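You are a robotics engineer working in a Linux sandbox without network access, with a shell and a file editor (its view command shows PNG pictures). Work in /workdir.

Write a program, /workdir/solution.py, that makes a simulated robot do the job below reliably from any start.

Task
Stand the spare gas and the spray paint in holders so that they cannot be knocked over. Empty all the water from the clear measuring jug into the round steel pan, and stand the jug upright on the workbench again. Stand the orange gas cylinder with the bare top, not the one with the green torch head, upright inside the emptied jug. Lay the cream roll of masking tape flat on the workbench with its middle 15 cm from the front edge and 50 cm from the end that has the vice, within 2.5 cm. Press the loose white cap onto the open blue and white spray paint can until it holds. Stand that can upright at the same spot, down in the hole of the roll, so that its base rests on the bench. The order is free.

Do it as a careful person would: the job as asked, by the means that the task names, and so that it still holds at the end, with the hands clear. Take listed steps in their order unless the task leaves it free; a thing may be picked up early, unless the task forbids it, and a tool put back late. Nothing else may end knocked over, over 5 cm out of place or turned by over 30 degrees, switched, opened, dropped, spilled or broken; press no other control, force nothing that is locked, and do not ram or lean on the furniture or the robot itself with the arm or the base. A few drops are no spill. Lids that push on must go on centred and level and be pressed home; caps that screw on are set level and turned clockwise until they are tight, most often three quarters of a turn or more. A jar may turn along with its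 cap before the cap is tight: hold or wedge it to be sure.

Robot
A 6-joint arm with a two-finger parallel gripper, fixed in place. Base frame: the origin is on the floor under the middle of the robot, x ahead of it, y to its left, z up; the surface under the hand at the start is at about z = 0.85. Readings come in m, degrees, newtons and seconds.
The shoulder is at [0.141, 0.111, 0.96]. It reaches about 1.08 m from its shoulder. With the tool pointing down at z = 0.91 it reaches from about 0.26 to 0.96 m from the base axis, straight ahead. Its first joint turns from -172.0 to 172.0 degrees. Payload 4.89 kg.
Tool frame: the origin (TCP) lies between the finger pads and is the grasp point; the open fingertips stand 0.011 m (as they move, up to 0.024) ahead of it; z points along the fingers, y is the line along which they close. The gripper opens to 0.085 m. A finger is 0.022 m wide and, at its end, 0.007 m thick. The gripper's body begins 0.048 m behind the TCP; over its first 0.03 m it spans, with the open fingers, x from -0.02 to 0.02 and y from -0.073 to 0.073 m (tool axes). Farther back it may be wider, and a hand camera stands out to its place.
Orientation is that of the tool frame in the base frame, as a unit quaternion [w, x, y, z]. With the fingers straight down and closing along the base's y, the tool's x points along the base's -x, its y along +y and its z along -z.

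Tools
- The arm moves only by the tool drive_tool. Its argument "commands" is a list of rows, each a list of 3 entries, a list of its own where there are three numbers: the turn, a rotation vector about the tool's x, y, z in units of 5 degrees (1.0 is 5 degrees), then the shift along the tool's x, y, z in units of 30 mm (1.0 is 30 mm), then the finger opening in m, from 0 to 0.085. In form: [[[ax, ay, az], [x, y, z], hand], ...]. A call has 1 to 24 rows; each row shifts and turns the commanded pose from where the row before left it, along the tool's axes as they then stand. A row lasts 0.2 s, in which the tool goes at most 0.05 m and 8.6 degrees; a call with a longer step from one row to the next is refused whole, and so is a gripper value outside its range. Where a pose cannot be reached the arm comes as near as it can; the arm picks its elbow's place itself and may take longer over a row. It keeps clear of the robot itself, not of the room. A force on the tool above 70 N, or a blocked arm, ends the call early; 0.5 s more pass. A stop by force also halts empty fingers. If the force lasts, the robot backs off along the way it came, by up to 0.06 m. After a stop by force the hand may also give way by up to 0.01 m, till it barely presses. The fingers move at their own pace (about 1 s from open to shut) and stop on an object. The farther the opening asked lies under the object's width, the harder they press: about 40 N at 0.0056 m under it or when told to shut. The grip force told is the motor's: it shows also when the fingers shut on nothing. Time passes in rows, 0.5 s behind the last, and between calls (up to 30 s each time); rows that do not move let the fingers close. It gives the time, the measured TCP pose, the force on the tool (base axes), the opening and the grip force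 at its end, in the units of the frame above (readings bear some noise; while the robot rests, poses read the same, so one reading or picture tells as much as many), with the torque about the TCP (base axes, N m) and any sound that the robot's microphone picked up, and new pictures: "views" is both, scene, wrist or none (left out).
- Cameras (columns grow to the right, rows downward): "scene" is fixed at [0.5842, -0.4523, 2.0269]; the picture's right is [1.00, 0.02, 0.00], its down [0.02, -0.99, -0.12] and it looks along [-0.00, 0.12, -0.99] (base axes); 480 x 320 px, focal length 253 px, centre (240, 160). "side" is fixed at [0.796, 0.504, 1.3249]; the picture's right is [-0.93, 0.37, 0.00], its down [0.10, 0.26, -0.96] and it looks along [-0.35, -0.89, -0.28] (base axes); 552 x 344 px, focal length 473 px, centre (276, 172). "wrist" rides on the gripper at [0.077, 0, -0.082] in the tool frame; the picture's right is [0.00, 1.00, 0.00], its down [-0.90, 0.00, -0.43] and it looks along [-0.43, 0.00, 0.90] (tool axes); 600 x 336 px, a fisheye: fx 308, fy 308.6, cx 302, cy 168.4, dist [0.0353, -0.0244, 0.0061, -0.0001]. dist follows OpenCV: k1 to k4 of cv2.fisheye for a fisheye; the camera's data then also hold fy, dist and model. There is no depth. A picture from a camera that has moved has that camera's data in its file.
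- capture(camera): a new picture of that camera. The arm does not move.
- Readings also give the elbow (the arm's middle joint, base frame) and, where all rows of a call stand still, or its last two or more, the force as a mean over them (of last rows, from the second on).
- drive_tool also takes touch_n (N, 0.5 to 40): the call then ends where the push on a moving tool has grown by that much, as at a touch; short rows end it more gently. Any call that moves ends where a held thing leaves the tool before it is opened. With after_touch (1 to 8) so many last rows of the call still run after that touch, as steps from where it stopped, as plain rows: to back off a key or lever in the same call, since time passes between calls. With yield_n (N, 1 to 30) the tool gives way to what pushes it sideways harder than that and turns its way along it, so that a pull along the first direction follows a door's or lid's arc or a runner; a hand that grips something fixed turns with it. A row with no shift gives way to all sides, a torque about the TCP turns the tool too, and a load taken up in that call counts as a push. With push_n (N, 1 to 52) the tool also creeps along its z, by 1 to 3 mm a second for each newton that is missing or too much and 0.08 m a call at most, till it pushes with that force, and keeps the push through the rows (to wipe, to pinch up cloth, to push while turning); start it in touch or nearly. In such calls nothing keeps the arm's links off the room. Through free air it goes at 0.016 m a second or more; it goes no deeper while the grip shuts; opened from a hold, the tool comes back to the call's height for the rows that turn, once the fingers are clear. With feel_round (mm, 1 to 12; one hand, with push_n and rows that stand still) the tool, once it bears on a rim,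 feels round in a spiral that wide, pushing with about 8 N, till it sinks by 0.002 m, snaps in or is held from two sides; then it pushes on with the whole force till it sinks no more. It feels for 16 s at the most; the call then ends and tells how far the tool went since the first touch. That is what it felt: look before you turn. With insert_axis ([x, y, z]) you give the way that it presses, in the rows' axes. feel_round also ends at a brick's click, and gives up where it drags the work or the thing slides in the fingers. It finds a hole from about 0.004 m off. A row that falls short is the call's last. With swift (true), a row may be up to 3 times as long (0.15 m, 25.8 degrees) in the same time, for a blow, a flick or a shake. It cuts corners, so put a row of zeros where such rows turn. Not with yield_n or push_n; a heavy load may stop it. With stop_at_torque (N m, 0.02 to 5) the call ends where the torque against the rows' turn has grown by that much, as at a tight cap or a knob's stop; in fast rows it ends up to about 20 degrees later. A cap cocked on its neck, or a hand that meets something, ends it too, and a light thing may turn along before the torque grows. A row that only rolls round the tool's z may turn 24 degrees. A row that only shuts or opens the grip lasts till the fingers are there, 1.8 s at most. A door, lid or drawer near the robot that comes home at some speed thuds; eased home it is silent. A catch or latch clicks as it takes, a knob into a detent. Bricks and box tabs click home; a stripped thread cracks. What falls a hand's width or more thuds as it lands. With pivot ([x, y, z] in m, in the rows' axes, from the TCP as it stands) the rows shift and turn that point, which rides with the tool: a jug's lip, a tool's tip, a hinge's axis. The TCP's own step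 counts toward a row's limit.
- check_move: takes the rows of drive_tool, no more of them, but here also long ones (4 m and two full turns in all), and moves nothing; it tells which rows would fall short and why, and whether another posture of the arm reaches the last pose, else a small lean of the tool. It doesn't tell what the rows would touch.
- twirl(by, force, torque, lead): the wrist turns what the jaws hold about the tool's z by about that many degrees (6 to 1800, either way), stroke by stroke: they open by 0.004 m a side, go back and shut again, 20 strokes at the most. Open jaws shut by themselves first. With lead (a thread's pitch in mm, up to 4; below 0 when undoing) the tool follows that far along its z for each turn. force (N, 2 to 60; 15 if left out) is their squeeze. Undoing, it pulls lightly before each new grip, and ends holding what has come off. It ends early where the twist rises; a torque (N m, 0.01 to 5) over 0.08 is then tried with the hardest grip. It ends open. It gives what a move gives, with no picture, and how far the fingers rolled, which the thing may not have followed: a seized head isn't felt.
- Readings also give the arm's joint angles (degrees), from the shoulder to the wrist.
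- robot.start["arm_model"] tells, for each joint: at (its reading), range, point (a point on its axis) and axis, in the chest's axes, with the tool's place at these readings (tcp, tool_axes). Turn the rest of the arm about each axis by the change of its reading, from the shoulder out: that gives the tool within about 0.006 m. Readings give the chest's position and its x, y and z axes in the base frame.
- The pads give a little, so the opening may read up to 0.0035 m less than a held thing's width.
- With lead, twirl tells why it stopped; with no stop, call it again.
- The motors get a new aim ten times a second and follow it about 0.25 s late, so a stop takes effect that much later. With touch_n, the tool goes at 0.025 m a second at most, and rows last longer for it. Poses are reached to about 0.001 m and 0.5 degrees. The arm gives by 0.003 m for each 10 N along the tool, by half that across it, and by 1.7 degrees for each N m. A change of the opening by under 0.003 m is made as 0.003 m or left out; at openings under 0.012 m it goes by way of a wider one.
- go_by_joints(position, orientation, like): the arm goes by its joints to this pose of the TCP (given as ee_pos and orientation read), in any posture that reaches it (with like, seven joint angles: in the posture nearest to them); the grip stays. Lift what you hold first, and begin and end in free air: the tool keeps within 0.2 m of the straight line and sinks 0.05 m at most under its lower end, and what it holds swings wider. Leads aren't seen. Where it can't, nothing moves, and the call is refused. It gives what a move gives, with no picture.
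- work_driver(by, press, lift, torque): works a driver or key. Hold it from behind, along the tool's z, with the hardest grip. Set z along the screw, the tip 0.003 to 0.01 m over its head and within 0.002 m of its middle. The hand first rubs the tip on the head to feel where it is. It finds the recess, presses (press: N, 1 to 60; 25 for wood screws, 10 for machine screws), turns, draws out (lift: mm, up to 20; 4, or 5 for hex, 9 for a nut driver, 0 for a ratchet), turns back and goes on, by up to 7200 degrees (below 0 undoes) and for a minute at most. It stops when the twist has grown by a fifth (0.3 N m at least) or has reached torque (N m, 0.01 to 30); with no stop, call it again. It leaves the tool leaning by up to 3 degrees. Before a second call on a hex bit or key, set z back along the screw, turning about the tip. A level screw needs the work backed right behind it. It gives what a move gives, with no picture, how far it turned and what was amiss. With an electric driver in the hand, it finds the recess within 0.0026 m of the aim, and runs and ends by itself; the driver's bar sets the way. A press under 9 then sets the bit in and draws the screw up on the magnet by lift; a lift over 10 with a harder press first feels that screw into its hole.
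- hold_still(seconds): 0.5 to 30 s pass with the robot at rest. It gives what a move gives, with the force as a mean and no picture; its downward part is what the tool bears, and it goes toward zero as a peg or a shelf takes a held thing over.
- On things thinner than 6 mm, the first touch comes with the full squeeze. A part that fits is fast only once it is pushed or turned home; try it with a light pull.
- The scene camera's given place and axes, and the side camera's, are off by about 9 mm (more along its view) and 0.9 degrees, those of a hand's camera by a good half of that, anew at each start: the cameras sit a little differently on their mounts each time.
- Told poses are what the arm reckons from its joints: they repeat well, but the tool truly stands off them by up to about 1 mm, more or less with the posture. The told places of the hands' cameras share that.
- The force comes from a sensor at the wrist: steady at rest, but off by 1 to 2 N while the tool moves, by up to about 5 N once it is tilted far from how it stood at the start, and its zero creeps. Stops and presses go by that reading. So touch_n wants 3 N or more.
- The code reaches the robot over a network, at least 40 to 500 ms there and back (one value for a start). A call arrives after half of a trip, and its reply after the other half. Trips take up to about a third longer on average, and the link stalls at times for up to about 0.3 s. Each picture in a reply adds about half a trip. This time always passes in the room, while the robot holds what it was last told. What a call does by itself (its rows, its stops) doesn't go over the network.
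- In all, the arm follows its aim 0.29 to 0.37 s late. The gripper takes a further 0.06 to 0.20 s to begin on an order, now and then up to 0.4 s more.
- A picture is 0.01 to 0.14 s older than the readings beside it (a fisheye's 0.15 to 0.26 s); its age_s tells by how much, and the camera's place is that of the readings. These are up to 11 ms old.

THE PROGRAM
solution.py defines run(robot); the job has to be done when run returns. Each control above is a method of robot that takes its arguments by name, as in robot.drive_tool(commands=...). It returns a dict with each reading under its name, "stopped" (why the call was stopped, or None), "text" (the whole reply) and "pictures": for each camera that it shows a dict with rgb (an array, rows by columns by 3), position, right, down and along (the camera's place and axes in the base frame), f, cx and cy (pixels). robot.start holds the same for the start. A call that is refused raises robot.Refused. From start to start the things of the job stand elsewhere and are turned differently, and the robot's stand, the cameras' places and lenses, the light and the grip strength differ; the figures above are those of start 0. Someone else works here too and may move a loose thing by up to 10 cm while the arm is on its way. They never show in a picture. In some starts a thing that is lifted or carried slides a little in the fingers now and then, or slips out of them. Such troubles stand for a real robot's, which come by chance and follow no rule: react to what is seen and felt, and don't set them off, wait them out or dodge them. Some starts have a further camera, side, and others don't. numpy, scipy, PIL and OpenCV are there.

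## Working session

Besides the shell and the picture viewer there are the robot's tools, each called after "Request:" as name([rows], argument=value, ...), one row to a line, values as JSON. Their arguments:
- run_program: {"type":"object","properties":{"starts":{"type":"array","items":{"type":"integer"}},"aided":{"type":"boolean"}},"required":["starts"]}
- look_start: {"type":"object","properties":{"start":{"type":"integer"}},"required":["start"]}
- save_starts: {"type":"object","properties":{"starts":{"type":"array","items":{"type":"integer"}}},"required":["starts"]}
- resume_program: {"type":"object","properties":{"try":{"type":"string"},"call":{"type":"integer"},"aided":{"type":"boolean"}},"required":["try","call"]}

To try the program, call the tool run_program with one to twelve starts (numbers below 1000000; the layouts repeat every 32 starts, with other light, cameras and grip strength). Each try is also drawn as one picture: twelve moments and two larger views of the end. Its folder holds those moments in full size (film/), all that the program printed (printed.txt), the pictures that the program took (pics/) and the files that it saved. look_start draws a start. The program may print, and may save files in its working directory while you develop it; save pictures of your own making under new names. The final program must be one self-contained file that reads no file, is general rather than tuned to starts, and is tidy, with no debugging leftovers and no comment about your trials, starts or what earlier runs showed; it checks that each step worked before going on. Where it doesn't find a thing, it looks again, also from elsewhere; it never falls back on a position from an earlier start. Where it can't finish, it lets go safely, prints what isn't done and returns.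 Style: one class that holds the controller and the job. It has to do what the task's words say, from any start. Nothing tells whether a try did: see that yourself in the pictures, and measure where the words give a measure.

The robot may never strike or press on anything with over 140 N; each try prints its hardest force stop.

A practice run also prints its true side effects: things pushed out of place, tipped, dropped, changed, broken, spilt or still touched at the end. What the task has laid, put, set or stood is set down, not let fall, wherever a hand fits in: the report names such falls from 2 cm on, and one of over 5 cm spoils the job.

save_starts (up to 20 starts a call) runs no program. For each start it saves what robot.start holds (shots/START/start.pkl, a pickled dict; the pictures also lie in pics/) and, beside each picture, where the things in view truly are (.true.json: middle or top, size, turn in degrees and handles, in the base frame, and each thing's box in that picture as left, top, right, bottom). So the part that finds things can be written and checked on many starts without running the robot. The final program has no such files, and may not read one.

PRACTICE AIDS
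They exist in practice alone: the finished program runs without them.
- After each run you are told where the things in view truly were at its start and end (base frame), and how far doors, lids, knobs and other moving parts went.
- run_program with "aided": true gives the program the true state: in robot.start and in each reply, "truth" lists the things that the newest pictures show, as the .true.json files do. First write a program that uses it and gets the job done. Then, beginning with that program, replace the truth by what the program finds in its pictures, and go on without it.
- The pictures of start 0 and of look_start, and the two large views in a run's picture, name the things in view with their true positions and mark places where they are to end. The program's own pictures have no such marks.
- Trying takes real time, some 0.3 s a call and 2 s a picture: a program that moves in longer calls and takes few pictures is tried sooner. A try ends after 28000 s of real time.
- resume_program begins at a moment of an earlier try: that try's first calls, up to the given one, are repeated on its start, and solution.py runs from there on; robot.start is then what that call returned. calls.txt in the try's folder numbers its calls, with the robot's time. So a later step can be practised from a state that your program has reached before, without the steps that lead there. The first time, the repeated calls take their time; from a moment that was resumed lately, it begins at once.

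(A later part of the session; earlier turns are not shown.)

```bash
cd /workdir && sed -n 420,930p solution.py
```

```text
                continue
            rows.append([[place[0, 3], place[1, 3], radius, place[2, 3] + height]])
            if name == "jug":
                for along, width in ((0.05, 0.022), (-0.07, 0.014), (-HANDLE + 0.004, 0.016)):
                    rows.append([[*apply(place, [[along, 0, 0]])[0, :2], width, place[2, 3] + height]])
        return np.concatenate(rows)

    @staticmethod
    def distance_to(posts, centres, radii):
        """Least distance of the balls (..., n, 3) from the posts."""
        least = np.full(centres.shape[:-2], 1.0)
        for x, y, radius, top in posts:
            beside = np.hypot(centres[..., 0] - x, centres[..., 1] - y) - radius
            over = centres[..., 2] - top
            gap = np.where((beside > 0) & (over > 0), np.hypot(beside, over), np.maximum(beside, over))
            least = np.minimum(least, (gap - radii).min(-1))
        return least

    @staticmethod
    def hull(name):
        """Points on a thing's surface, in its own frame."""
        radius, height = SIZE[name]
        levels = np.linspace(0, height, 2 + int(height / 0.04))
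        if name != "jug":
            return np.concatenate([circle(radius, level, 10) for level in levels])
        rings = [circle(0.05 + (radius - 0.05) * level / height, level, 10) for level in np.linspace(0, height, 7)]
        return np.concatenate(rings + [[LIP, [-HANDLE - 0.008, 0, 0.025], [-HANDLE - 0.008, 0, 0.13]]])

    def room(self, poses, opening, without=(), load=None, extra=None):
        """Clearance and joint slack at tool poses; `load` is a thing's name and the tool's pose in its frame."""
        centres, radii, slack = self.spheres(poses, opening)
        posts = self.posts(without) if extra is None else np.concatenate([self.posts(without), extra])
        hand, forearm = slice(-10, None), slice(6, 12)
        own = norm(centres[..., hand, None, :] - centres[..., None, forearm, :]) - radii[hand, None] - radii[forearm]
        clear = np.minimum.reduce([self.distance_to(posts, centres, radii), own.min((-1, -2)) - 0.003,
                                   (centres[..., :-8, 2] - radii[:-8] - BENCH_Z).min(-1) + 0.01])
        if load is not None:
            points = apply(poses @ np.linalg.inv(load[1]), self.hull(load[0]))
            clear = np.minimum(clear, self.distance_to(posts, points, 0.0))
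        return clear, slack

    @staticmethod
    def strain(clear, slack):
        """Cost of being near things or joint limits; infinite where a pose will not do."""
        cost = (np.maximum(0.0, 0.05 - clear) / 0.025) ** 2 + (np.maximum(0.0, 20.0 - slack) / 15.0) ** 2
        return np.where((clear > 0.006) & (slack > 0.0), cost, np.inf)

    def cost(self, stations, opening, **context):
        """Worst strain over a few stations, each an array of poses with one entry per choice."""
        return np.max([self.strain(*self.room(poses, opening, **context)) for poses in stations], axis=0)

    def radial(self, position):
        """The azimuth in which the tool points straight away from the arm's base at this place."""
        offset = np.asarray(position)[..., :2] - self.arm.base[:2]
        return bearing(offset) - np.degrees(np.arcsin(np.minimum(1.0, self.arm.side / norm(offset))))

    def sweep(self, a, b, winding):
        """Poses that swing round the arm's base from a to b, turning about the vertical on the way."""
        shares = np.linspace(0, 1, 25)
        from_a, from_b = a[:3, 3] - self.arm.base, b[:3, 3] - self.arm.base
        swing = wrap(bearing(from_b) - bearing(from_a))
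        radius = np.interp(shares, [0, 1], [norm(from_a[:2]), norm(from_b[:2])])
        position = self.arm.base + radius[:, None] * heading(bearing(from_a) + shares * swing)
        position[:, 2] = np.interp(shares, [0, 1], [a[2, 3], b[2, 3]])
        change = b[:3, :3] @ a[:3, :3].T
        yaw = math.degrees(math.atan2(change[1, 0] - change[0, 1], change[0, 0] + change[1, 1]))
        yaw = swing + wrap(yaw - swing) + 360.0 * winding
        rest = between(a, pose(b[:3, 3], turn("z", -yaw) @ b[:3, :3]), shares)
        return pose(position, turn("z", shares * yaw) @ rest[:, :3, :3])

    def route(self, a, b, opening, load=None, without=()):
        """The best way from a to b that goes up, across and down, or None. A load is kept low where there is room."""
        best, least = None, np.inf
        context = dict(load=load, without=without)
        allowed = min(0.012, self.room(np.array([a, b]), opening, **context)[0].min() - 0.002)
        low, high = sorted((a[2, 3], b[2, 3]))
        levels = np.r_[np.arange(high, 1.45, 0.04), np.arange(high - 0.08, low, -0.08), low]
        for winding, level, draw, late in itertools.product((0, -1, 1), levels, (0.0, 0.1, 0.2), (0, 5, 10, 15, 20)):
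            cost = 4.0 * abs(level - high) + 3.0 * draw + abs(winding)
            if cost >= least or late and (load is None or level == a[2, 3]):
                continue
            tops = []
            for end in (a, b):
                outward = end[:2, 3] - self.arm.base[:2]
                inward = -outward / norm(outward) * np.clip(norm(outward) - 0.5, 0.0, draw)
                tops.append(shifted(end, [*inward, level - end[2, 3]]))
            across = self.sweep(*tops, winding)
            first = shifted(across[:late + 1], (a[2, 3] - level) * UP) if late else a[None]
            path = np.concatenate([[a], resample(np.concatenate([[a], first, across[late:], [b]]), 0.02, 6.0)])
            if load is not None:
                feet = (path @ np.linalg.inv(load[1]))[:, :3, 3] - BENCH_Z * UP
                grazing = (norm(feet[:, None, :2] - self.litter[:, :2]) < SIZE[load[0]][0]).any(1) & (feet[:, 2] < 0.07)
                cost += 1.5 * feet[:, 2].sum() + 0.5 * grazing.sum()
            at = self.posture(path)
            flips = abs(np.diff(at.joints, axis=0)).max() > 30.0
            if cost >= least or flips or at.slack[1:].min() < min(0.0, at.slack[0] - 0.5):
                continue
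            clear = self.room(path, opening, **context)[0]
            cost += 0.25 * np.sum((np.maximum(0.0, (0.07 if load is None else 0.055) - clear) / 0.03) ** 2)
            if clear.min() >= allowed and cost < least:
                best, least = path, cost
        return best
    # ------------------------------------------------------------------ choosing grips and places

    def grips(self, name):
        """Ways to take a thing: tool poses in its frame, where the approach to each begins, and a cost.

        "jug" is the jug by its handle, "rim" the jug by its wall. `snug` is a narrower opening for the last bit.
        """
        if name == "jug":
            azimuth = np.array([90.0, -90.0])
            tool = pose(np.array([-HANDLE, 0, 0.094]) - 0.007 * heading(azimuth), aim(azimuth, 60.0))
            return SimpleNamespace(tool=tool, near=shifted(tool, -0.05 * heading(azimuth)), opening=0.034,
                                   snug=0.019, width=0.0105, lift=0.12, cost=np.zeros(2))
        leans = {"gas": [62.0], "tape": [0.0, 15.0, 30.0], "can": [0.0, 15.0]}.get(name, [0.0])
        sides = [-1.0, 1.0] if name in ("tape", "rim") else [0.0]
        azimuth, lean, side = choices(np.arange(0.0, 360.0, 15.0), leans, sides)
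        wall, height, back, opening, width = {
            "gas": (0.0, 0.206, 0.085, OPEN, 0.070), "can": (0.0, 0.139, 0.075, OPEN, 0.066),
            "cap": (0.0, 0.029, 0.06, OPEN, 0.066), "tape": (0.047, 0.028, 0.05, 0.045, 0.019),
            "rim": (0.0565, 0.128, 0.06, 0.034, 0.005)}[name]
        position = wall * side[:, None] * heading(azimuth + 90.0) + height * UP
        cost = 0.0 * lean if name == "gas" else lean / 15.0
        if name == "rim":
            cost = np.where(abs(abs(wrap(bearing(position))) - 95.0) < 40.0, 0.0, np.inf)
        tool = pose(position, aim(azimuth, lean))
        near = backed(tool, back) if name == "gas" else shifted(tool, back * UP)
        return SimpleNamespace(tool=tool, near=near, opening=opening, snug=None, width=width,
                               lift=0.18 if name == "gas" else 0.06, cost=cost)

    def grip_costs(self, name, kind, frames, without=()):
        """Cost of each grip of this kind on a thing that stands at each of the frames, as (frames, grips)."""
        ways = self.grips(kind)
        if name == "cap" and self.apart("cap", "can") < 0.02:
            without = ("can",)
        tool, near = frames[:, None] @ ways.tool, frames[:, None] @ ways.near
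        cost = self.cost([tool, near, shifted(near, 0.06 * UP), shifted(tool, ways.lift * UP)], ways.opening,
                         without=(name, *without))
        roll = self.posture(tool).joints[..., 5]
        return cost + ways.cost + (roll / 120.0) ** 2

    def bare(self, points, radius):
        """Whether there is bare bench for this radius round each of the points."""
        along, inward, _ = apply(np.linalg.inv(self.bench), points).T
        inside = np.minimum.reduce([along, inward, BENCH_LENGTH - along, BENCH_DEPTH - inward]) > radius + 0.015
        return inside & (norm(points[:, None, :2] - self.litter[:, :2]) > radius + 0.01).all(1)

    def plan_raising(self, name, frame):
        """A grip on a fallen thing, tool poses that tip it a quarter turn about its lower edge, and their cost."""
        (radius, height), (level, leans) = SIZE[name], RAISING[name]
        lying = tilt(frame) == 90
        azimuth, lean, roll, twist = choices([0.0] if lying else np.arange(0.0, 360.0, 30.0), leans, [0.0, 180.0],
                                             np.arange(-180.0, 181.0, 30.0))
        grips = pose(level * UP, aim(azimuth, lean + tilt(frame) - 90.0) @ turn("z", roll))
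        edges = pose(radius * heading(azimuth) + (0.0 if lying else height) * UP, turn("z", azimuth))
        pivots, shares = frame @ edges, np.linspace(0.0, 1.0, 19)[:, None]
        turns = turn("z", twist * shares ** 2) @ pivots[:, :3, :3] @ turn("y", -90.0 * shares)
        paths = pose(pivots[:, :3, 3], turns) @ np.linalg.inv(edges) @ grips
        ends = backed(paths[[0, -1]], 0.07)
        cost = self.cost([*ends, *shifted(ends, 0.05 * UP), *paths[::2]], OPEN, without=(name,))
        cost += self.cost(paths[6::2], OPEN, without=(name,), load=(name, grips)) + (twist / 90.0) ** 2
        cost[abs(np.diff(self.posture(paths).joints, axis=0)).max((0, 2)) > 45.0] = np.inf
        cost[~self.bare(middle(name, paths[-1] @ np.linalg.inv(grips)), radius)] = np.inf
        best = np.argmin(cost)
        return SimpleNamespace(grip=grips[best], path=paths[:, best], cost=cost[best])

    def plan_pour(self, grip):
        """Tool poses that tip the jug over the pan, the lip as low as the arm allows, and their cost."""
        pan = self.things["pan"][:3, 3]
        tilts = np.array([0.0, 20.0, 35.0, 50.0, 65.0, 80.0, 95.0, 108.0])
        lowest = SIZE["pan"][1] + np.array([0.195, 0.175, 0.135, 0.095, 0.065, 0.045, 0.04, 0.04])
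        rises = np.arange(0.0, 0.141, 0.02)
        straight = self.radial(pan) - bearing(grip[:3, 2])
        swing, drift, draw = choices(np.arange(-45.0, 46.0, 15.0), [-30.0, 0.0, 30.0], [0.0, 0.025, 0.045])
        azimuth = (straight + swing)[:, None] + drift[:, None] * (tilts - 60.0) / tilts[-1]
        spot = pan - draw[:, None, None] * heading(self.radial(pan)) - 0.025 * heading(azimuth)

        def tool_poses(under_lip, height, toward, tipped):
            attitude = turn("z", toward) @ turn("y", tipped)
            return pose(under_lip + height[..., None] * UP - attitude @ LIP, attitude) @ grip

        poses = tool_poses(spot[:, :, None], lowest[:, None] + rises, azimuth[:, :, None], tilts[:, None])
        clear, slack = self.room(poses, 0.012, without=("jug",))
        points = apply(poses @ np.linalg.inv(grip), self.hull("jug"))
        clear = np.minimum(clear, self.distance_to(self.posts(("jug",)), points, 0.0) + 0.012)
        costs = self.strain(clear - 0.006, slack) + (rises / 0.06) ** 2 * np.where(tilts > 40.0, 1.0, 0.2)[:, None]
        worst = costs.min(-1)
        total = 0.5 * (worst.max(-1) + worst.mean(-1)) + (draw / 0.04) ** 2 + (swing / 60.0) ** 2 + (drift / 60.0) ** 2
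        best = np.argmin(total)
        fine = np.arange(0.0, tilts[-1] + 1.0, 2.0)
        heights = lowest + rises[costs[best].argmin(-1)]
        path = tool_poses(np.stack([np.interp(fine, tilts, column) for column in spot[best].T], -1),
                          np.interp(fine, tilts, heights), np.interp(fine, tilts, azimuth[best]), fine)
        return SimpleNamespace(path=path, tilts=fine, cost=total[best])

    # ------------------------------------------------------------------ pictures

    def make_view(self, picture):
        """A picture with its camera, its colours as logarithms, and a mask of what the hand doesn't hide."""
        axes = Rotation.from_matrix(np.column_stack([picture["right"], picture["down"], picture["along"]])).as_matrix()
        on_hand = picture.get("model") == "fisheye"
        view = SimpleNamespace(
            told=pose(picture["position"], axes), on_hand=on_hand,
            focal=np.array([picture["f"], picture.get("fy", picture["f"])]),
            centre=np.array([picture["cx"], picture["cy"]]) - 0.5,
            lens=np.r_[np.array(picture["dist"])[::-1], 1.0] if on_hand else None,
            grey=cv2.cvtColor(picture["rgb"], cv2.COLOR_RGB2GRAY))
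        view.place = view.told @ self.mount if on_hand else view.told
        smooth = cv2.GaussianBlur(picture["rgb"].astype(np.float32), (0, 0), 0.7)
        red, green, blue = np.moveaxis(np.log(smooth + 6.0), -1, 0)
        view.tone = np.dstack([(red + green + blue) / 3.0, red - green, green - blue])
        view.seen = np.zeros(view.grey.shape, np.float32)
        view.seen[3:-3, 3:-3] = 1.0
        for points in self.hiding(on_hand):
            cv2.fillConvexPoly(view.seen, cv2.convexHull(project(view, points).round().astype(np.int32)), 0.0)
        return view

    def hiding(self, on_hand):
        """Clouds of points that cover the parts of the robot in a camera's way."""
        tool, half = self.measured(), self.state["opening"] / 2
        if not on_hand:
            centres, radii, _ = self.spheres(tool, 2 * half)
            return [centre + circle(radius + 0.025, 0.0, 12) for centre, radius in zip(centres, radii)]
        tip = 0.026 - 0.3 * half
        boxes = [((-0.02, 0.021), (-0.04, 0.04), (-0.06, -0.046))]
        for side in (-1, 1):
            boxes += [((-0.013, 0.013), (side * (half - 0.003), side * (half + 0.016)), (tip - 0.04, tip)),
                      ((-0.02, 0.021), (side * 0.8 * half, side * (half + 0.034)), (-0.06, tip - 0.04))]
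        clouds = [apply(tool, list(itertools.product(*box))) for box in boxes]
        if self.held in ("can", "cap", "gas"):
            clouds.append(apply(tool @ np.linalg.inv(self.grip), self.hull(self.held) * [1.12, 1.12, 1.0]))
        return clouds

    def match_grain(self, view):
        """Pair the marks that a view shows on the bench with the same marks in earlier views."""
< truncated lines 236-272 >
...nt = mount(values)
        for view in views:
            view.place = view.told @ self.mount

    # ------------------------------------------------------------------ finding the bench

    @staticmethod
    def mean_over(views, images, points):
        """The mean of some images of the views at the points (n, m, 3), over m and over what is seen."""
        pixels = [project(view, points) for view in views]
        total = sum(sample(image * view.seen, at).sum(1) for view, image, at in zip(views, images, pixels))
        return total / (sum(sample(view.seen, at).sum(1) for view, at in zip(views, pixels)) + 0.2 * points.shape[1])

    def find_front(self, groups, azimuths, distances, near, far=0):
        """A frame on the bench's front edge, next to the robot: the line with floor before it and wood beyond it.

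        Each group of views has one vote. `near` steps count on either side of a line, and `far` more beyond it.
        """
        weights = np.r_[-np.ones(near), 0.0, np.ones(near), np.ones(far) / 3.0]
        across = distances[0] + (distances[1] - distances[0]) * np.arange(-near, len(distances) + near + far)
        lines = grid(np.arange(-0.6, 0.6, 0.02), across).swapaxes(0, 1)
        frames = pose(np.r_[self.arm.base[:2], BENCH_Z], turn("z", azimuths - 90.0))
        scores = 0.0
        for views in groups:
            warmth = [view.tone[..., 1] + 2.0 * view.tone[..., 2] for view in views]
            warmth = [np.clip(image - np.percentile(image, 80), -0.25, 0.0) + 0.125 for image in warmth]
            scores += np.array([np.correlate(self.mean_over(views, warmth, apply(frame, lines)), weights)
                                for frame in frames])
        which, where = np.unravel_index(np.argmax(scores), scores.shape)
        return shifted(frames[which], distances[where] * heading(azimuths[which]))

    def covered(self, views, points, sought=None):
        """Which of these points show neither bare wood nor one of the job's things, the sought one apart."""
        sums = 0.0
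        for view in views:
            free = np.ones_like(view.seen)
            for name in self.things.keys() - {sought}:
                outline = project(view, apply(self.things[name], self.hull(name) * [1.2, 1.2, 1.03]))
                cv2.fillConvexPoly(free, cv2.convexHull(outline.round().astype(np.int32)), 0.0)
            sums += sample(self.colours(view) * free[..., None], project(view, points))
        return sums[..., WOOD] < 0.3 * sums[..., -1] - 0.1

    def find_corner(self, views):
        """The frame at the front corner of the end that has the vice, with x along the bench."""
        along = np.arange(-1.2, 1.2, 0.004)
        strip = apply(self.front, grid(along, np.arange(0.02, 0.11, 0.01)))
        steel = self.covered(views, strip)
        bare = ~self.covered(views, strip + 0.2 * self.front[:3, 1])
        vice = along[np.argmax(np.convolve(steel.mean(1) * bare.mean(1), np.ones(35), "same"))]
        ends = vice + np.r_[-np.arange(0.05, 0.45, 0.001), np.arange(0.05, 0.45, 0.001)]
        outward = np.sign(ends - vice)
        lines = apply(self.front, grid(ends, np.arange(0.02, BENCH_DEPTH, 0.01)))
        across = 0.003 * outward[:, None, None] * self.front[:3, 0]
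        total, count = 0.0, 30.0
        for view in views:
            inner, outer = project(view, lines - across), project(view, lines + across)
            over = (ends - (view.place[:3, 3] - self.front[:3, 3]) @ self.front[:3, 0]) * outward > 0.0
            seen = sample(view.seen, inner) * sample(view.seen, outer) * over[:, None]
            step = norm((sample(view.tone, inner) - sample(view.tone, outer)) * [1.0, 2.0, 2.0])
            total += (seen * np.log1p(step / 0.05) * sample(self.colours(view), inner)[..., WOOD]).sum(1)
            count += seen.sum(1)
        best = np.argmax(total / count)
        if (total / count)[best] < 0.8:
            raise RuntimeError("can't make out the bench's end by the vice")
        return shifted(self.front, ends[best] * self.front[:3, 0]) @ np.diag([-outward[best], 1.0, 1.0, 1.0])

    def map_clutter(self, views):
        """Note where other things lie on the bench; the bulky ones become posts to keep clear of."""
        cell, overhang = 0.01, 12
        points = apply(self.bench, grid(np.arange(0.015, BENCH_LENGTH, cell),
                                        np.arange(0.015 - overhang * cell, BENCH_DEPTH - 0.01, cell)))
        other = self.covered(views, points[:, overhang:]).astype(np.uint8)
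        self.litter = points[:, overhang:][cv2.morphologyEx(other, cv2.MORPH_OPEN, np.ones((3, 3))) > 0]
        joined = cv2.morphologyEx(other, cv2.MORPH_CLOSE, np.ones((3, 3)))
        bulky = cv2.morphologyEx(joined, cv2.MORPH_OPEN, np.ones((7, 7)))
        bulky = np.pad(bulky, ((0, 0), (overhang, 0)), "edge") * (norm(points[..., :2] - self.arm.base[:2]) < 1.25)
        depth = cell * cv2.distanceTransform(np.pad(bulky, 1), cv2.DIST_L2, 5)[1:-1, 1:-1].ravel()
        points, posts = points.reshape(-1, 3), []
        while depth.any():
            middle, radius = points[np.argmax(depth)], depth.max() + 0.02
            posts.append([middle[0], middle[1], radius, BENCH_Z + CLUTTER_HEIGHT])
            depth = depth * (norm(points - middle) > radius)
        self.clutter = np.reshape(posts, (-1, 4))

    # ------------------------------------------------------------------ finding things

    def colours(self, view):
        """How grey, pale, orange, green, blue and like the bench each pixel is, and the mask, as one image."""
        if not hasattr(view, "colours"):
            light, red, yellow = np.moveaxis(view.tone - self.wood[view.on_hand], -1, 0)
            dull = -(0.87 * red + 0.5 * yellow)
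            grey = ramp(dull, 0.08, 0.18)
            pale = ramp(light + dull, 0.2, 0.5) * ramp(dull, 0.04, 0.12)
            orange = ramp(red, 0.2, 0.35) * ramp(yellow, 0.1, 0.2)
            green = ramp(red, -0.4, -0.55) * ramp(yellow, -0.15, -0.05)
            blue = ramp(yellow, -0.3, -0.45)
            wood = ramp(dull, 0.15, 0.1) * ramp(red, 0.25, 0.15) * ramp(abs(yellow - 0.25 * red), 0.08, 0.05)
            wood *= ramp(abs(light), 0.7, 0.45)
            layers = np.dstack([grey, pale, orange, green, blue, wood, np.ones_like(wood)])
            view.colours = (layers * view.seen[..., None]).astype(np.float32)
        return view.colours

    def colour_match(self, name, views, frames):
        """How well the colours in the views suit a thing in each of the frames, which have the same tilt."""
        score = 0.0
        for radius, height, colour, weight in PATCHES[name, tilt(frames[0])]:
            points = apply(frames, circle(radius, height, 12))
            sums = sum(sample(self.colours(view), project(view, points)).sum(1) for view in views)
            score += weight * (sums[:, colour] + (-1.0 < weight < 0.0)) / (sums[:, -1] + 2.0)
        return score

    @staticmethod
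    def edges(name, view, frame):
        """Points in a thing's frame where the view should show an edge, in runs of four, and the way across."""
        eye = apply(np.linalg.inv(frame), view.place[None, :3, 3])[0]
        lines = [(circle(radius, height, 48)[np.arange(49) % 48], 8 + int(radius * 300), UP)
                 for radius, height in (RIMS[name] if tilt(frame) == 0 else [])]
        if name == "jug":
            angles = np.arange(-165.0, 166.0, 5.0)
            radii = np.interp(abs(angles), [0, 10, 20, 30], [0.07, 0.067, 0.0615, 0.059])
            lines.append((radii[:, None] * heading(angles) + LIP[2] * UP, 48, UP))
            lines += [(np.array([[-0.064, side, 0.135], [-0.092, side, 0.135]]), 4, UP) for side in (-0.0105, 0.0105)]
            lines.append((np.array([[-0.06, 0.0, 0.135], [-0.08, 0.0, 0.135]]), 3, UP))
        if name in PROFILE:
            surface = np.concatenate([circle(radius, height, 72) for radius, height in PROFILE[name]])
            rays, forward = surface - eye, SIZE[name][1] / 2 * UP - eye
            flat = rays @ np.linalg.svd(forward[None])[2][1:].T / (rays @ forward)[:, None]
            order = cv2.convexHull(flat.astype(np.float32), returnPoints=False).ravel()
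            lines.append((surface[np.r_[order, order[0]]], 40, None))
        points, across = [], []
        for line, runs, facing in lines:
            at, along = spaced(line, 4 * runs)
            normal = np.cross(along, at - eye if facing is None else facing)
            points.append(at)
            across.append(normal / norm(normal)[:, None] * norm(at - eye)[:, None] / view.focal[0])
        return np.concatenate(points), np.concatenate(across)

    def edge_match(self, name, views, frame, frames, blur):
        """How clearly the views show a thing's edges, for each of the frames near `frame`."""
        total, count = 0.0, 8.0
        for view in views:
            points, across = self.edges(name, view, frame)
            wide = np.clip(blur / np.median(norm(across)), 1.5, 6.0)
            tone = cv2.GaussianBlur(view.tone, (0, 0), wide / 3.0) if wide > 2.0 else view.tone
            probes = np.concatenate([points - wide * across, points, points + wide * across])
            pixels = project(view, apply(frames, probes))
            shape = (len(frames), 3, -1, 4)
            values = sample(tone, pixels).reshape(*shape, 3).mean(3) * [1.0, 2.0, 2.0]
            seen = sample(view.seen, pixels).reshape(shape).min((1, 3))
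            strength = norm(np.diff(values, axis=1)).sum(1)
            total += (seen * np.log1p(strength / 0.03)).sum(1)
            count += seen.sum(1)
        return total / count

    def fit(self, name, views, frame):
        """The frame near this one that suits the edges best, and how far it stands out from its neighbours."""
        turning = name == "jug" or tilt(frame) == 90
        turns = np.arange(0.0, 360.0, 4.0) if name == "jug" else np.arange(-15.0, 16.0, 3.0)
        for step, count, angles in ((0.003, 5, [0.0]), (0.0015, 1, turns), (0.0012, 3, [-3.0, 0.0, 3.0]),
                                    (0.0004, 2, np.arange(-2.0, 3.0))):
            centre = middle(name, frame)
            moves = pose(centre + square(count * step, step)[:, None], turn("z", angles if turning else [0.0]))
            frames = moves.reshape(-1, 4, 4) @ shifted(frame, -centre)
            scores = self.edge_match(name, views, frame, frames, step)
            frame = frames[np.argmax(scores)]
        around = self.edge_match(name, views, frame, shifted(frame, circle(0.012, 0.0, 12)), step)
        return frame, scores.max() - np.median(around)

    def candidates(self, name, views, frames, count):
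        """The few frames that look most like the thing: first by colour, then by a rough search for edges."""
        others = self.posts((name, *MAY_TOUCH[name], *(("cap",) if name == "can" and self.capped else ())))
        colour = self.colour_match(name, views, frames)
        colour[self.distance_to(others, frames[:, None, :3, 3], 0.0) < -0.02] = -np.inf
        ranked = []
        for _ in range(count):
            frame, score = frames[np.argmax(colour)], colour.max()
            colour[norm(frames[:, :3, 3] - frame[:3, 3]) < 0.022] = -np.inf
            edge = self.edge_match(name, views, frame, shifted(frame, square(0.015, 0.003)), 0.003)
            ranked.append((score + (edge.max() - np.median(edge)) / CLEAR_EDGES[name], frame))
        return [frame for _, frame in sorted(ranked, key=lambda entry: -entry[0])[:5]]

    def find(self, name, views, points, count, likely=()):
        """The frame of a thing that rests near one of the points (n, 3), or None if the views don't show it."""
        starts = [*likely, *self.candidates(name, views, pose(points), count)]
        for angle in (90, 180):
            if self.upset and (name, angle) in PATCHES:
                places = points[(points[:, 2] < BENCH_Z + 0.01) & self.covered(views, points + 0.03 * UP, name)]
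                if len(places):
                    starts += self.candidates(name, views, resting(name, places, angle), count)
        best, most = None, -np.inf
        for start in starts:
            frame, edge = self.fit(name, views, start)
            score = self.colour_match(name, views, frame[None])[0]
            if edge > CLEAR_EDGES[name] and score > 0.0 and edge + score > most:
                best, most = frame, edge + score
        return best

    def find_near(self, name, views):
        """Look for a thing around its last place: on the bench, or on what it may have come to stand on."""
        last = self.things[name]
        points = [np.r_[middle(name, last)[:2], BENCH_Z] + square(0.132, 0.006)]
        for top, under, height, reach in (("can", "tape", 0.025, 0.06), ("cap", "tape", 0.025, 0.06),
                                          ("cap", "can", CAP_SEAT, 0.012)):
            if name == top and self.apart(top, under) < 0.15:
                points.append(self.things[under][:3, 3] + height * UP + square(reach, 0.006))
        return self.find(name, views, np.concatenate(points), 8, [last])

    def find_anywhere(self, names, views):
        """Look for things all over the bench within reach."""
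        plane = grid(np.arange(-1.0, 1.0, 0.01), np.arange(0.03, BENCH_DEPTH - 0.02, 0.01))
        points = apply(self.front, plane.reshape(-1, 3))
        for name in names:
            in_reach = norm(points[:, :2] - self.arm.base[:2]) < (1.2 if name == "pan" else 1.05)
            frame = self.find(name, views, points[in_reach], 30)
            if frame is not None:
                self.things[name] = frame
                self.clutter = self.clutter[norm(self.clutter[:, :2] - frame[:2, 3]) > SIZE[name][0]]

    def glimpse(self, name):
        """Roughly where the fixed camera shows a thing, by its colours alone, or None."""
        centres = self.things[name][:3, 3] + square(0.15, 0.005)
        scores = self.colour_match(name, [self.look("scene")], pose(centres))
        return centres[scores > scores.max() - 0.03].mean(0) if scores.max() > 0.55 else None

    def apart(self, a, b):
        """Level distance between two things as last seen; infinite if one of them wasn't found."""
        if a not in self.things or b not in self.things:
            return np.inf
        return norm(self.things[a][:2, 3] - self.things[b][:2, 3])

    # ------------------------------------------------------------------ looking about

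    def look(self, camera="wrist"):
        return self.make_view(self.robot.capture(camera=camera)["pictures"][camera])

    def look_at(self, target, distance, slant, turned):
        """A view of a point, from the place within reach that comes nearest to this distance and direction."""
        more, flatter, aside = choices([0.0, 0.05, 0.1, 0.2], [0.0, 8.0, 16.0, 26.0, 36.0, -10.0],
                                       np.arange(-180.0, 180.0, 15.0))
        attitude = aim(self.radial(target) + turned + aside, slant + flatter - CAMERA_SLANT)
```

View /workdir/v/m0.png

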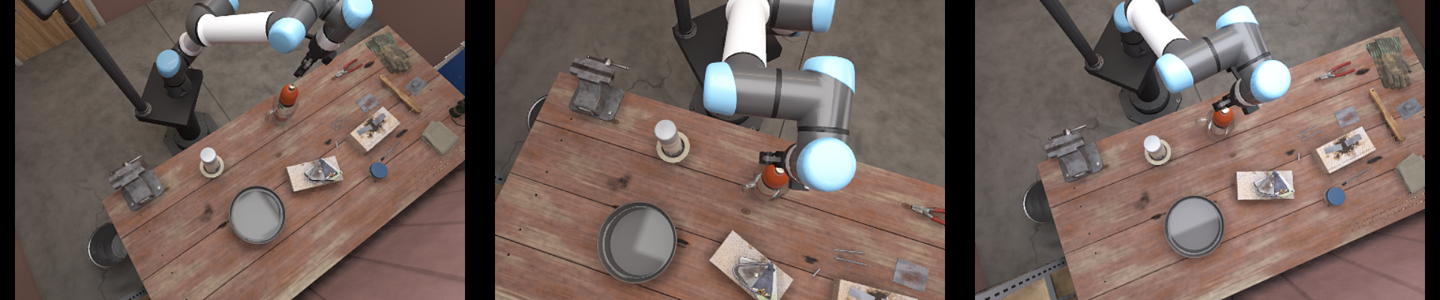

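```bash
cd /workdir && sed -n 930,1424p solution.py
```

```text
        attitude = aim(self.radial(target) + turned + aside, slant + flatter - CAMERA_SLANT)
        camera = target - (distance + more)[:, None] * (attitude @ turn("y", -CAMERA_SLANT) @ UP)
        poses = pose(camera - attitude @ CAMERA, attitude)
        cost = self.cost([poses], OPEN) + more / 0.06 + abs(flatter) / 12.0 + abs(aside) / 40.0
        if not np.isfinite(cost.min()):
            raise RuntimeError("the camera can't be brought to a place")
        self.opening = OPEN
        self.travel(poses[np.argmin(cost)])
        return self.look()

    def look_round(self):
        """Views from high up of all the bench within reach; each round looks from other places."""
        other = self.rounds % 3
        self.rounds += 1
        return [self.look_at(apply(self.front, [[along * (1.0, 1.3, 0.75)[other], inward, 0.0]])[0], distance, slant,
                             turned + (0.0, -40.0, 40.0)[other]) for along, inward, distance, slant, turned in ROUND]

    def look_over(self, name):
        """Views from close above a thing's last place."""
        radius, height = SIZE[name]
        place = self.things[name]
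        views = [self.look_at(middle(name, place) + height / 2 * UP, max(0.22, 3.0 * radius), 10.0, turned)
                 for turned in ((-45.0, 45.0) if name == "jug" or tilt(place) else (0.0,))]
        self.calibrate(views)
        return views

    def survey(self):
        """Find the bench, the things of the job, and what else lies about."""
        scene = [self.look("scene")]
        self.front = self.find_front([scene, [self.look()]], np.arange(-105.0, 106.0, 3.0),
                                     np.arange(0.12, 0.6, 0.01), 15, 45)
        views = self.look_round()
        self.calibrate(views)
        inward = self.front[:3, 1]
        over = [view for view in views if (view.place[:3, 3] - self.front[:3, 3]) @ inward > 0.06] or views
        self.front = self.find_front([over], bearing(inward) + np.arange(-18.0, 18.0, 0.2),
                                     (self.front[:3, 3] - self.arm.base) @ inward + np.arange(-0.13, 0.13, 0.001), 6)
        points = apply(self.front, grid(np.arange(-0.4, 0.6, 0.01), np.arange(0.05, 0.7, 0.01)))
        for group in (views, scene):
            pixels = [project(view, points) for view in group]
            self.wood[group[0].on_hand] = np.median(np.concatenate(
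                [sample(view.tone, at)[sample(view.seen, at) > 0.99] for view, at in zip(group, pixels)]), axis=0)
        self.find_anywhere(CLEAR_EDGES, views)
        self.bench = self.find_corner(views)
        self.map_clutter(views)
        for name in ("gas", "can"):
            self.locate(name)

    def locate(self, name):
        """Find a thing exactly, from close above. Search the bench if it is gone, and stand it up if it has fallen."""
        for _ in range(16):
            if name not in self.things:
                self.searches[name] += 1
                if self.searches[name] > SEARCHES:
                    break
                self.rise(BENCH_Z + 0.4 - self.aimed[2, 3])
                self.find_anywhere([name], self.look_round())
                continue
            last, views = self.things[name], self.look_over(name)
            frame = self.find_near(name, views)
            if frame is None:
                del self.things[name]
                continue
            self.things[name] = frame
            if norm(middle(name, frame) - middle(name, last)) < 0.035 and tilt(frame) == tilt(last):
                self.searches[name] = 0
                if tilt(frame) == 0:
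                    return views
                self.raise_up(name)
        raise RuntimeError(f"can't find the {name} standing on the bench")

    def stays(self, name, leeway, exact=True):
        """Whether the hand's camera shows a thing where it was. An exact view also mends its place."""
        frame = self.find_near(name, [self.look()])
        if frame is None:
            return False
        near = norm(frame[:3, 3] - self.things[name][:3, 3]) < leeway
        if exact or not near:
            self.things[name] = frame
        return near

    # ------------------------------------------------------------------ taking and setting down

    def spot(self):
        """The frame of the place where the roll belongs."""
        return pose(apply(self.bench, [[*SPOT, 0.0]])[0])

    def off_spot(self, name):
        return norm(self.things[name][:2, 3] - self.spot()[:2, 3]) if name in self.things else np.inf

    def free_places(self, name, margin):
        """Bare points of the bench where a thing has room, away from the edges and from the roll's place."""
        plane = grid(np.arange(0.12, BENCH_LENGTH - 0.1, 0.03), np.arange(0.12, BENCH_DEPTH - 0.1, 0.03))
        points = apply(self.bench, plane.reshape(-1, 3))
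        reach = norm(points[:, :2] - self.arm.base[:2])
        radius = SIZE[name][0]
        free = self.distance_to(self.posts((name,)), points[:, None], radius) > margin
        free &= self.bare(points, radius)
        free &= (reach > 0.42) & (reach < 0.82) & (norm(points - self.spot()[:3, 3]) > radius + 0.15)
        if not free.any():
            raise RuntimeError(f"no room to stand the {name}")
        return points[free]

    def jug_places(self):
        """Frames in which the jug has room to stand, and how far each is from where it stood."""
        frames = pose(self.free_places("jug", 0.04)[:, None], turn("z", np.arange(0.0, 360.0, 20.0))).reshape(-1, 4, 4)
        handles = apply(frames, [[-HANDLE, 0, 0.02]])
        room = self.distance_to(self.posts(("jug",)), handles, 0.0) > 0.04
        room &= norm(handles[:, 0] - self.spot()[:3, 3]) > 0.17
        if not room.any():
            raise RuntimeError("no room to stand the jug")
        return frames[room], norm(frames[room, :3, 3] - self.things["jug"][:3, 3])

    def approach(self, name, kind, further):
        """Bring the open hand before a thing, following it if it is moved. Returns which grip was chosen.

        The clear jug can't be made out from so near, so there the hand feels its way down.
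        """
        ways = self.grips(kind)
        for _ in range(4):
            frame = self.things[name]
            costs = self.grip_costs(name, kind, frame[None])[0] + further
            for missed in self.missed:
                costs = costs + 2.0 * (abs(frame @ ways.tool - missed).max((1, 2)) < 0.1)
            index = np.argmin(costs)
            if not np.isfinite(costs[index]):
                raise RuntimeError(f"no room to grip the {name}")
            self.opening = ways.opening
            self.travel(shifted(frame @ ways.near[index], 0.06 * UP))
            if name == "jug":
                if not self.feel(frame @ ways.near[index], 5.0):
                    return index
                self.rise(0.08)
            elif self.stays(name, 0.02, exact=name != "gas"):
                self.align(self.things[name] @ ways.near[index])
                if self.stays(name, 0.012, exact=name != "gas"):
                    return index
            self.locate(name)
        raise RuntimeError(f"the {name} doesn't stay where it was seen")

    def grasp(self, name, ways, index):
        """From before a thing, feel the way in and close the fingers on it."""
        frame = self.things[name]
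        tool, near = frame @ ways.tool[index], frame @ ways.near[index]
        self.way = SimpleNamespace(back=np.linalg.inv(tool) @ near, opening=ways.opening, snug=ways.snug,
                                   name=name, index=index)
        self.missed.append(tool)
        self.align(near)
        short = 0.0
        if ways.snug:
            short = self.feel(between(near, tool, [0.72])[0], 5.0)
            if not short:
                self.fingers(ways.snug)
        if short or self.feel(tool, 7.0 if ways.snug else 5.0, 0.005) > 0.005:
            self.opening = ways.opening
            self.move(near, 0.01)
            raise RuntimeError(f"the fingers met something on their way to the {name}")
        self.tare = self.weigh()
        self.fingers(0.0)
        if abs(self.state["opening"] - ways.width) > 0.0042 or self.state["opening"] < 0.0015:
            raise RuntimeError(f"the fingers didn't close on the {name}")
        self.missed.pop()
        self.held, self.grip = name, np.linalg.inv(frame) @ self.measured()

    def take(self, name, kind, further):
        """Grip a thing and lift it a little. `further` is what each way to grip it will cost later on."""
        self.grasp(name, self.grips(kind), self.approach(name, kind, further))
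        self.move(shifted(self.aimed, 0.04 * UP), 0.008, rest=1)

    def take_fallen(self, name, grip):
        """Grip a fallen thing with the tool at this pose in its frame."""
        ways = SimpleNamespace(tool=grip[None], near=backed(grip[None], 0.07), opening=OPEN, snug=None,
                               width=2 * SIZE[name][0] - 0.0015)
        self.opening = OPEN
        self.travel(shifted(self.things[name] @ ways.near[0], 0.05 * UP))
        self.grasp(name, ways, 0)

    def raise_up(self, name):
        """Tip a fallen thing a quarter turn toward standing, or else lay it where there is room for that."""
        plan = self.plan_raising(name, self.things[name])
        if plan.cost > 5.0 / (1 + len(self.missed)) and self.lay_in_the_open(name, plan.cost - 1.0):
            return
        if not np.isfinite(plan.cost):
            raise RuntimeError(f"no room to stand the fallen {name} up again")
        self.take_fallen(name, plan.grip)
        self.follow(shifted(plan.path[1:], 0.002 * UP), 0.008, 2.5, rest=1)
        self.feel(shifted(self.aimed, -0.01 * UP), 4.0, 0.01)
        self.things[name] = plan.path[-1] @ np.linalg.inv(plan.grip)
        self.let_go()

    def lay_in_the_open(self, name, limit):
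        """Move a fallen thing to where raising it costs less than the limit. False if that can't be done."""
        frame = self.things[name]
        centre = middle(name, frame)
        points = self.free_places(name, 0.05)
        places = resting(name, points[np.argsort(norm(points - centre))[:100:5]], tilt(frame))[::2]
        places = places[self.bare(apply(places, [SIZE[name][1] * UP])[:, 0], SIZE[name][0])]
        azimuths = bearing(frame[:3, 2]) + np.arange(0.0, 360.0, 180.0 if tilt(frame) == 90 else 30.0)
        tools = pose(centre + 0.003 * UP, aim(azimuths))
        grips = np.linalg.inv(frame) @ tools
        costs = self.cost([tools, backed(tools, 0.12)], OPEN, without=(name,)) + self.cost(
            [places[:, None] @ grips], OPEN, without=(name,), load=(name, grips))
        raising = np.array([self.plan_raising(name, place).cost for place in places])
        costs += np.where(raising < limit, raising, np.inf)[:, None]
        if not np.isfinite(costs.min()):
            return False
        place, grip = np.unravel_index(np.argmin(costs), costs.shape)
        self.take_fallen(name, grips[grip])
        self.rise(0.04)
        self.carry(places[place])
        self.set_down(places[place])
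        self.things[name] = places[place]
        return True

    def let_go(self):
        """Open the fingers and draw them back the way they came."""
        self.held = None
        away = self.aimed @ self.way.back
        if self.way.snug:
            self.fingers(self.way.snug)
            self.move(between(self.aimed, away, [0.35])[0], 0.005, ease=0)
        self.fingers(self.way.opening)
        self.move(away, 0.01, rest=2)

    def carry(self, frame, height=0.04, without=()):
        """Bring the held thing over a place."""
        self.travel(shifted(frame @ self.grip, height * UP), without)

    def carry_beside(self, frame):
        """Bring the held thing low over the bench to the side of a place that is safest from the front edge."""
        load, (radius, angle) = (self.held, self.grip), choices([0.12, 0.15, 0.18], np.arange(0.0, 360.0, 15.0))
        points = upright(frame)[:3, 3] + radius[:, None] * heading(angle)
        places = pose(points, upright(self.aimed @ np.linalg.inv(self.grip))[:3, :3])
        ends = shifted(places @ self.grip, 0.04 * UP)
        stations = [shifted(ends, share * (self.aimed[:3, 3] - ends[:, :3, 3])) for share in np.arange(0.0, 0.9, 0.1)]
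        inward = apply(np.linalg.inv(self.bench), points)[:, 1]
        cost = self.cost(stations, self.state["opening"], load=load) + 10.0 * radius - 25.0 * np.minimum(inward, 0.25)
        if np.isfinite(cost.min()):
            self.carry(places[np.argmin(cost)])

    def set_down(self, frame, leeway=0.035):
        """Lower the held thing into its place till it stands, and let go; not if it is stopped well above it."""
        target = frame @ self.grip
        above = shifted(target, (self.aimed[2, 3] - target[2, 3]) * UP)
        self.align(above)
        if self.feel(shifted(target, -0.012 * UP), 4.0, 0.02) - 0.012 > leeway:
            self.move(above, 0.01)
            raise RuntimeError(f"the {self.held} met something on its way down")
        self.things[self.held] = upright(self.measured() @ np.linalg.inv(self.grip), frame[2, 3] - BENCH_Z)
        self.let_go()

    def take_for(self, name, kind, frames, extra, without=()):
        """Take a thing so that it can be stood in one of these frames. Returns the handiest of them."""
        costs = self.grip_costs(name, kind, frames, without) + extra[:, None]
        self.take(name, kind, costs.min(0))
        return frames[np.argmin(costs[:, self.way.index])]

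    def shift(self, name, kind, frames, extra):
        """Move a thing into one of these frames."""
        frame = self.take_for(name, kind, frames, extra)
        self.carry(frame)
        self.set_down(frame)

    @staticmethod
    def turned(frame, dislike=1.0):
        """The same place in all turns about the vertical, with a cost for turning."""
        angles = np.arange(-180.0, 180.0, 15.0)
        return pose(frame[:3, 3], turn("z", angles)), dislike * (angles / 180.0) ** 2

    # ------------------------------------------------------------------ the parts of the job

    def empty_jug(self):
        """Take the jug by its handle, turning it first if the handle is out of reach, pour, and stand it again."""
        self.locate("pan")
        self.locate("jug")
        if not self.emptied:
            pan_seen = self.glimpse("pan")
            pours = np.array([self.plan_pour(tool).cost for tool in self.grips("jug").tool])
            if not np.isfinite(pours).any():
                raise RuntimeError("the arm can't pour into the pan where it stands")
            further = 0.5 * (pours - pours.min())
            if (self.grip_costs("jug", "jug", self.things["jug"][None]) + further).min() > 1.3 + len(self.missed):
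                frames, distance = self.jug_places()
                cost = (self.grip_costs("jug", "jug", frames) + further).min(1) + 4.0 * distance
                order = np.argsort(cost)[:40]
                self.shift("jug", "rim", frames[order], 2.0 * cost[order])
                self.locate("jug")
            self.take("jug", "jug", further)
            self.pour(pan_seen)
            self.stand_jug()

    def pour(self, pan_seen):
        """Tip the held jug over the pan till it is as light as an empty one, or nearly so and no more comes."""
        weight = self.weigh() - self.tare
        for _ in range(4):
            plan = self.plan_pour(self.grip)
            if not np.isfinite(plan.cost):
                raise RuntimeError("the arm can't pour into the pan where it stands")
            self.travel(plan.path[0])
            pan_now = self.glimpse("pan")
            if pan_seen is not None and pan_now is not None and norm(pan_now - pan_seen) > 0.025:
                self.things["pan"], pan_seen = shifted(self.things["pan"], pan_now - pan_seen), pan_now
                continue
            before = self.weigh()
            self.follow(plan.path[plan.tilts <= 30.0], 0.012, 3.0, ease=3)
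            self.follow(plan.path[plan.tilts > 30.0], 0.005, 1.2, ease=1)
            self.state = self.robot.hold_still(seconds=4.0)
            self.follow(plan.path[::-1], 0.02, 5.0, rest=2)
            lost = before - self.weigh()
            weight -= lost
            if weight < JUG_WEIGHT + (1.5 if lost > 0.5 else 3.0):
                self.emptied = True
                return
        raise RuntimeError("the jug didn't come empty")

    def stand_jug(self):
        """Stand the jug near its old place, where the gas cylinder can be lowered into it."""
        frames, distance = self.jug_places()
        cost = self.grip_costs("jug", "jug", frames)[:, self.way.index] + 4.0 * distance
        order = np.argsort(cost)[:40]
        for_gas = self.grip_costs("gas", "gas", pose(frames[order, :3, 3]), ("jug",)).min(1)
        frame = frames[order[np.argmin(cost[order] + np.minimum(for_gas, 20.0))]]
        self.carry(frame)
        self.set_down(frame)

    def stand_gas(self):
        """Lower the cylinder into the emptied jug."""
        self.locate("jug")
        self.locate("gas")
        frame = self.take_for("gas", "gas", *self.turned(upright(self.things["jug"], 0.004)))
        self.carry(frame, SIZE["jug"][1] + 0.035)
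        self.set_down(frame)
        self.check_gas()

    def check_gas(self):
        """See where the cylinder stands. If no jug's floor shows round its foot, look for the jug beside it."""
        view = self.locate("gas")[0]
        foot = self.things["gas"][:3, 3]
        ring = foot + 0.044 * heading(bearing(view.place[:3, 3] - foot) + np.arange(-40.0, 41.0, 10.0))
        if sample(self.colours(view), project(view, ring))[:, GREY].mean() < 0.3:
            frame = self.find_near("jug", self.look_over("jug"))
            if frame is not None and norm(frame[:3, 3] - foot) > 0.08:
                self.things["jug"] = frame

    def lay_tape(self):
        """Move aside what stands on the roll or in its place, and lay the roll there."""
        self.locate("tape")
        for name in ("can", "cap"):
            if min(self.off_spot(name), self.apart(name, "tape") + 0.02) < SIZE[name][0] + SIZE["tape"][0] + 0.012:
                self.locate(name)
                points = self.free_places(name, 0.05)
                distance = norm(points - self.things[name][:3, 3])
                order = np.argsort(distance)[:25]
                self.shift(name, name, pose(points[order]), 5.0 * distance[order])
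        self.shift("tape", "tape", *self.turned(self.spot()))
        self.locate("tape")

    def stand_can(self):
        """Lower the can into the hole of the roll."""
        self.locate("can")
        frame = self.take_for("can", "can", *self.turned(self.things["tape"]), ("tape",))
        self.carry(frame, 0.055)
        if not self.stays("tape", 0.01) and self.off_spot("tape") > ON_SPOT:
            raise RuntimeError("the roll is no longer in its place")
        self.set_down(pose(self.things["tape"][:3, 3], frame[:3, :3]), 0.018)
        if not self.stays("can", 0.005, exact=False):
            self.locate("can")

    def press_cap(self):
        """Set the cap on the can, press till it snaps, and try it with a light pull."""
        if self.missed or "can" not in self.things or tilt(self.things["can"]):
            self.locate("can")
        self.locate("cap")
        frame = self.take_for("cap", "cap", *self.turned(shifted(self.things["can"], CAP_SEAT * UP), 8.0), ("can",))
        self.carry_beside(frame)
        self.carry(frame, 0.056)
        if self.apart("can", "tape") < 0.01 and not self.stays("tape", 0.008, exact=False):
            self.missed.append(self.aimed)
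            raise RuntimeError("the can is no longer where it was stood")
        target = frame @ self.grip
        self.align(shifted(target, 0.052 * UP))
        if self.feel(shifted(target, -0.01 * UP), 5.0, 0.014) > 0.028:
            self.rise(0.04)
            self.missed.append(target)
            raise RuntimeError("the cap doesn't go over the can")
        snapped = False
        for _ in range(12):
            self.move(shifted(self.aimed, -0.003 * UP), 0.001, ease=0, rest=2)
            push = self.state["force"][2] + self.tare
            if snapped or push > 32.0:
                break
            snapped = "snap" in self.state["text"]
        self.move(shifted(self.aimed, (0.01 + 0.0003 * push) * UP), 0.003, ease=0, rest=2)
        if self.weigh() - self.tare < CAN_WEIGHT / 2:
            self.move(shifted(self.aimed, 0.06 * UP), 0.01)
            self.missed.append(target)
            raise RuntimeError("the cap doesn't hold")
        self.capped, self.things["cap"] = True, frame
        self.feel(shifted(self.aimed, -0.025 * UP), 4.0, 0.019)
        self.let_go()

    def inspect(self):
        """A last look at all that was stood and laid."""
        if self.capped:
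            self.locate("cap")
            self.capped = self.things["cap"][2, 3] > BENCH_Z + 0.1
            if self.capped:
                self.things["can"] = upright(self.things["cap"], self.things["can"][2, 3] - BENCH_Z)
        if "tape" in self.things:
            self.locate("tape")
        if self.apart("gas", "jug") < IN_JUG:
            self.check_gas()

    # ------------------------------------------------------------------ the whole job

    def parts(self):
        """The parts of the job: their words, whether they hold as last seen, whether they can be begun, and how."""
        if self.bench is None:
            return [("find the bench and its things", False, True, self.survey)]
        laid = self.off_spot("tape") < ON_SPOT
        stood = self.apart("can", "tape") < 0.011 and self.things["can"][2, 3] < BENCH_Z + 0.01
        emptied = self.emptied and "jug" in self.things
        return [("empty the jug into the pan and stand it upright", emptied, True, self.empty_jug),
                ("stand the gas cylinder in the jug", self.apart("gas", "jug") < IN_JUG, self.emptied, self.stand_gas),
                ("lay the roll of tape in its place", laid, not self.capped, self.lay_tape),
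                ("stand the can in the roll", stood, laid and not self.capped, self.stand_can),
                ("press the cap onto the can", self.capped, True, self.press_cap)]

    def attempt(self, step):
        """Do one step and tell whether it went well; print what went wrong."""
        try:
            step()
            return True
        except (RuntimeError, LookupError, ValueError, self.robot.Refused) as trouble:
            print(f"Trouble: {trouble}")
            self.upset = True
            return False

    def put_back(self):
        """Stand the held thing where it was taken from."""
        frame = self.things[self.held]
        self.carry(frame, 0.045)
        self.set_down(frame)

    def put_aside(self):
        """Stand the held thing on the nearest free place."""
        points = self.free_places(self.held, 0.02)
        frames = pose(points, upright(self.aimed @ np.linalg.inv(self.grip))[:3, :3])
        cost = self.cost([frames @ self.grip], self.state["opening"]) + 10.0 * norm(points[:, :2] - self.aimed[:2, 3])
        self.things[self.held] = frames[np.argmin(cost)]
        self.put_back()

    def put_here(self):
        """Lower the held thing till something bears it, and let go."""
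        self.feel(shifted(self.aimed, (BENCH_Z - 0.01 - (self.aimed @ np.linalg.inv(self.grip))[2, 3]) * UP))
        self.things[self.held] = upright(self.aimed @ np.linalg.inv(self.grip))
        self.let_go()

    def recover(self):
        """Empty the hand safely, and see where the last thing handled has got to."""
        name = self.held or self.way and self.way.name
        for put in (self.put_back, self.put_aside, self.put_here):
            if self.held:
                self.attempt(put)
        if self.opening == 0.0 and not self.held:
            self.attempt(self.let_go)
        if name in self.things and not self.held:
            self.attempt(lambda: self.locate(name))

    def run(self):
        """Do each part that doesn't hold yet, look over the result, and tell how it stands."""
        tries, inspected = collections.Counter(), False
        while not self.held:
            due = [(words, step) for words, done, ready, step in self.parts()
                   if ready and not done and tries[words] < TRIES]
            if due:
                tries[due[0][0]] += 1
                inspected = False
                if self.attempt(due[0][1]):
                    self.missed.clear()
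                else:
                    self.recover()
            elif inspected:
                break
            else:
                self.attempt(self.inspect)
                inspected = True
        if not self.held:
            self.attempt(lambda: self.rise(BENCH_Z + 0.42 - self.aimed[2, 3]))
        left = [words for words, done, _, _ in self.parts() if not done]
        print("Not done: " + "; ".join(left) + "." if left else "The job is done.")


def run(robot):
    Job(robot).run()
```

```bash
cd /workdir && python3 - <<'E'
L=open('solution.py').read().split('\n')
for i,l in enumerate(L):
    if l.lstrip().startswith('# -----') and (L[i-1].strip() or L[i+1].strip()): print('section',i+1,l.strip()[-30:])
    if l.startswith('    def ') and L[i-1].strip() and not L[i-1].strip().startswith('@'): print('def',i+1)
    if len(l)>120 or l.rstrip()!=l: print('long/trailing',i+1)
E
sed -n 652,695p solution.py; grep -n -i -E "start [0-9]|trial|debug|truth|open\(|TODO" solution.py; tail -c 100 dev/p2_arm.py | cat -A | tail -3; head -2 dev/p3_plan.py
```

```text
section 522 ---- choosing grips and places

    def match_grain(self, view):
        """Pair the marks that a view shows on the bench with the same marks in earlier views."""
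        plane = apply(self.front, grid(np.arange(-0.8, 0.8, 0.0013), np.arange(0.0, BENCH_DEPTH, 0.0013)))
        pixels = project(view, plane)
        steep = (view.place[2, 3] - BENCH_Z) / norm(plane - view.place[:3, 3]) > 0.55
        mask = cv2.erode(((sample(view.seen, pixels) > 0.99) & steep).astype(np.uint8), np.ones((9, 9)))
        points, marks = cv2.SIFT_create(contrastThreshold=0.008).detectAndCompute(sample(view.grey, pixels), mask)
        if len(points) < 2:
            return
        at = sample(plane.astype(np.float32), np.array([point.pt for point in points]))
        rays = (at - view.place[:3, 3]) @ view.place[:3, :3]
        for old in self.grains:
            alike = [(best.queryIdx, best.trainIdx) for best, second in cv2.BFMatcher().knnMatch(marks, old.marks, k=2)
                     if best.distance < 0.75 * second.distance]
            same = [(a, b) for a, b in alike if norm(at[a] - old.at[b]) < 0.03]
            self.matches += [((view.told, old.told), (rays[a], old.rays[b])) for a, b in same[::1 + len(same) // 150]]
        self.grains.append(SimpleNamespace(told=view.told, marks=marks, at=at, rays=rays))

    def calibrate(self, views):
        """Find how the hand's camera truly sits, from the grain of the bench in these and all earlier such views."""
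        for view in views:
            self.match_grain(view)
        if len(self.matches) < 30:
            return
        places, rays = (np.array(column) for column in zip(*self.matches))

        def mount(values):
            return pose(values[:3], Rotation.from_rotvec(values[3:]).as_matrix())

        def misfit(values):
            moved = places @ mount(values)
            start, way = moved[..., :3, 3], (moved[..., :3, :3] @ rays[..., None])[..., 0]
            hits = start + way * (BENCH_Z - start[..., 2:]) / way[..., 2:]
            return np.r_[1000.0 * (hits[:, 0, :2] - hits[:, 1, :2]).ravel(), values / 0.01]

        values = np.zeros(6)
        for loss in ("soft_l1", "cauchy"):
            values = least_squares(misfit, values, loss=loss, f_scale=0.5, x_scale=0.01).x
        self.mount = mount(values)
        for view in views:
            view.place = view.told @ self.mount

    # ------------------------------------------------------------------ finding the bench
1110:        if plan.cost > 5.0 / (1 + len(self.missed)) and self.lay_in_the_open(name, plan.cost - 1.0):
1120:    def lay_in_the_open(self, name, limit):
ear.min() >= allowed and cost < least:$
                best, least = path, cost$
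        return best$
    # ------------------------------------------------------------------ choosing grips and places
```

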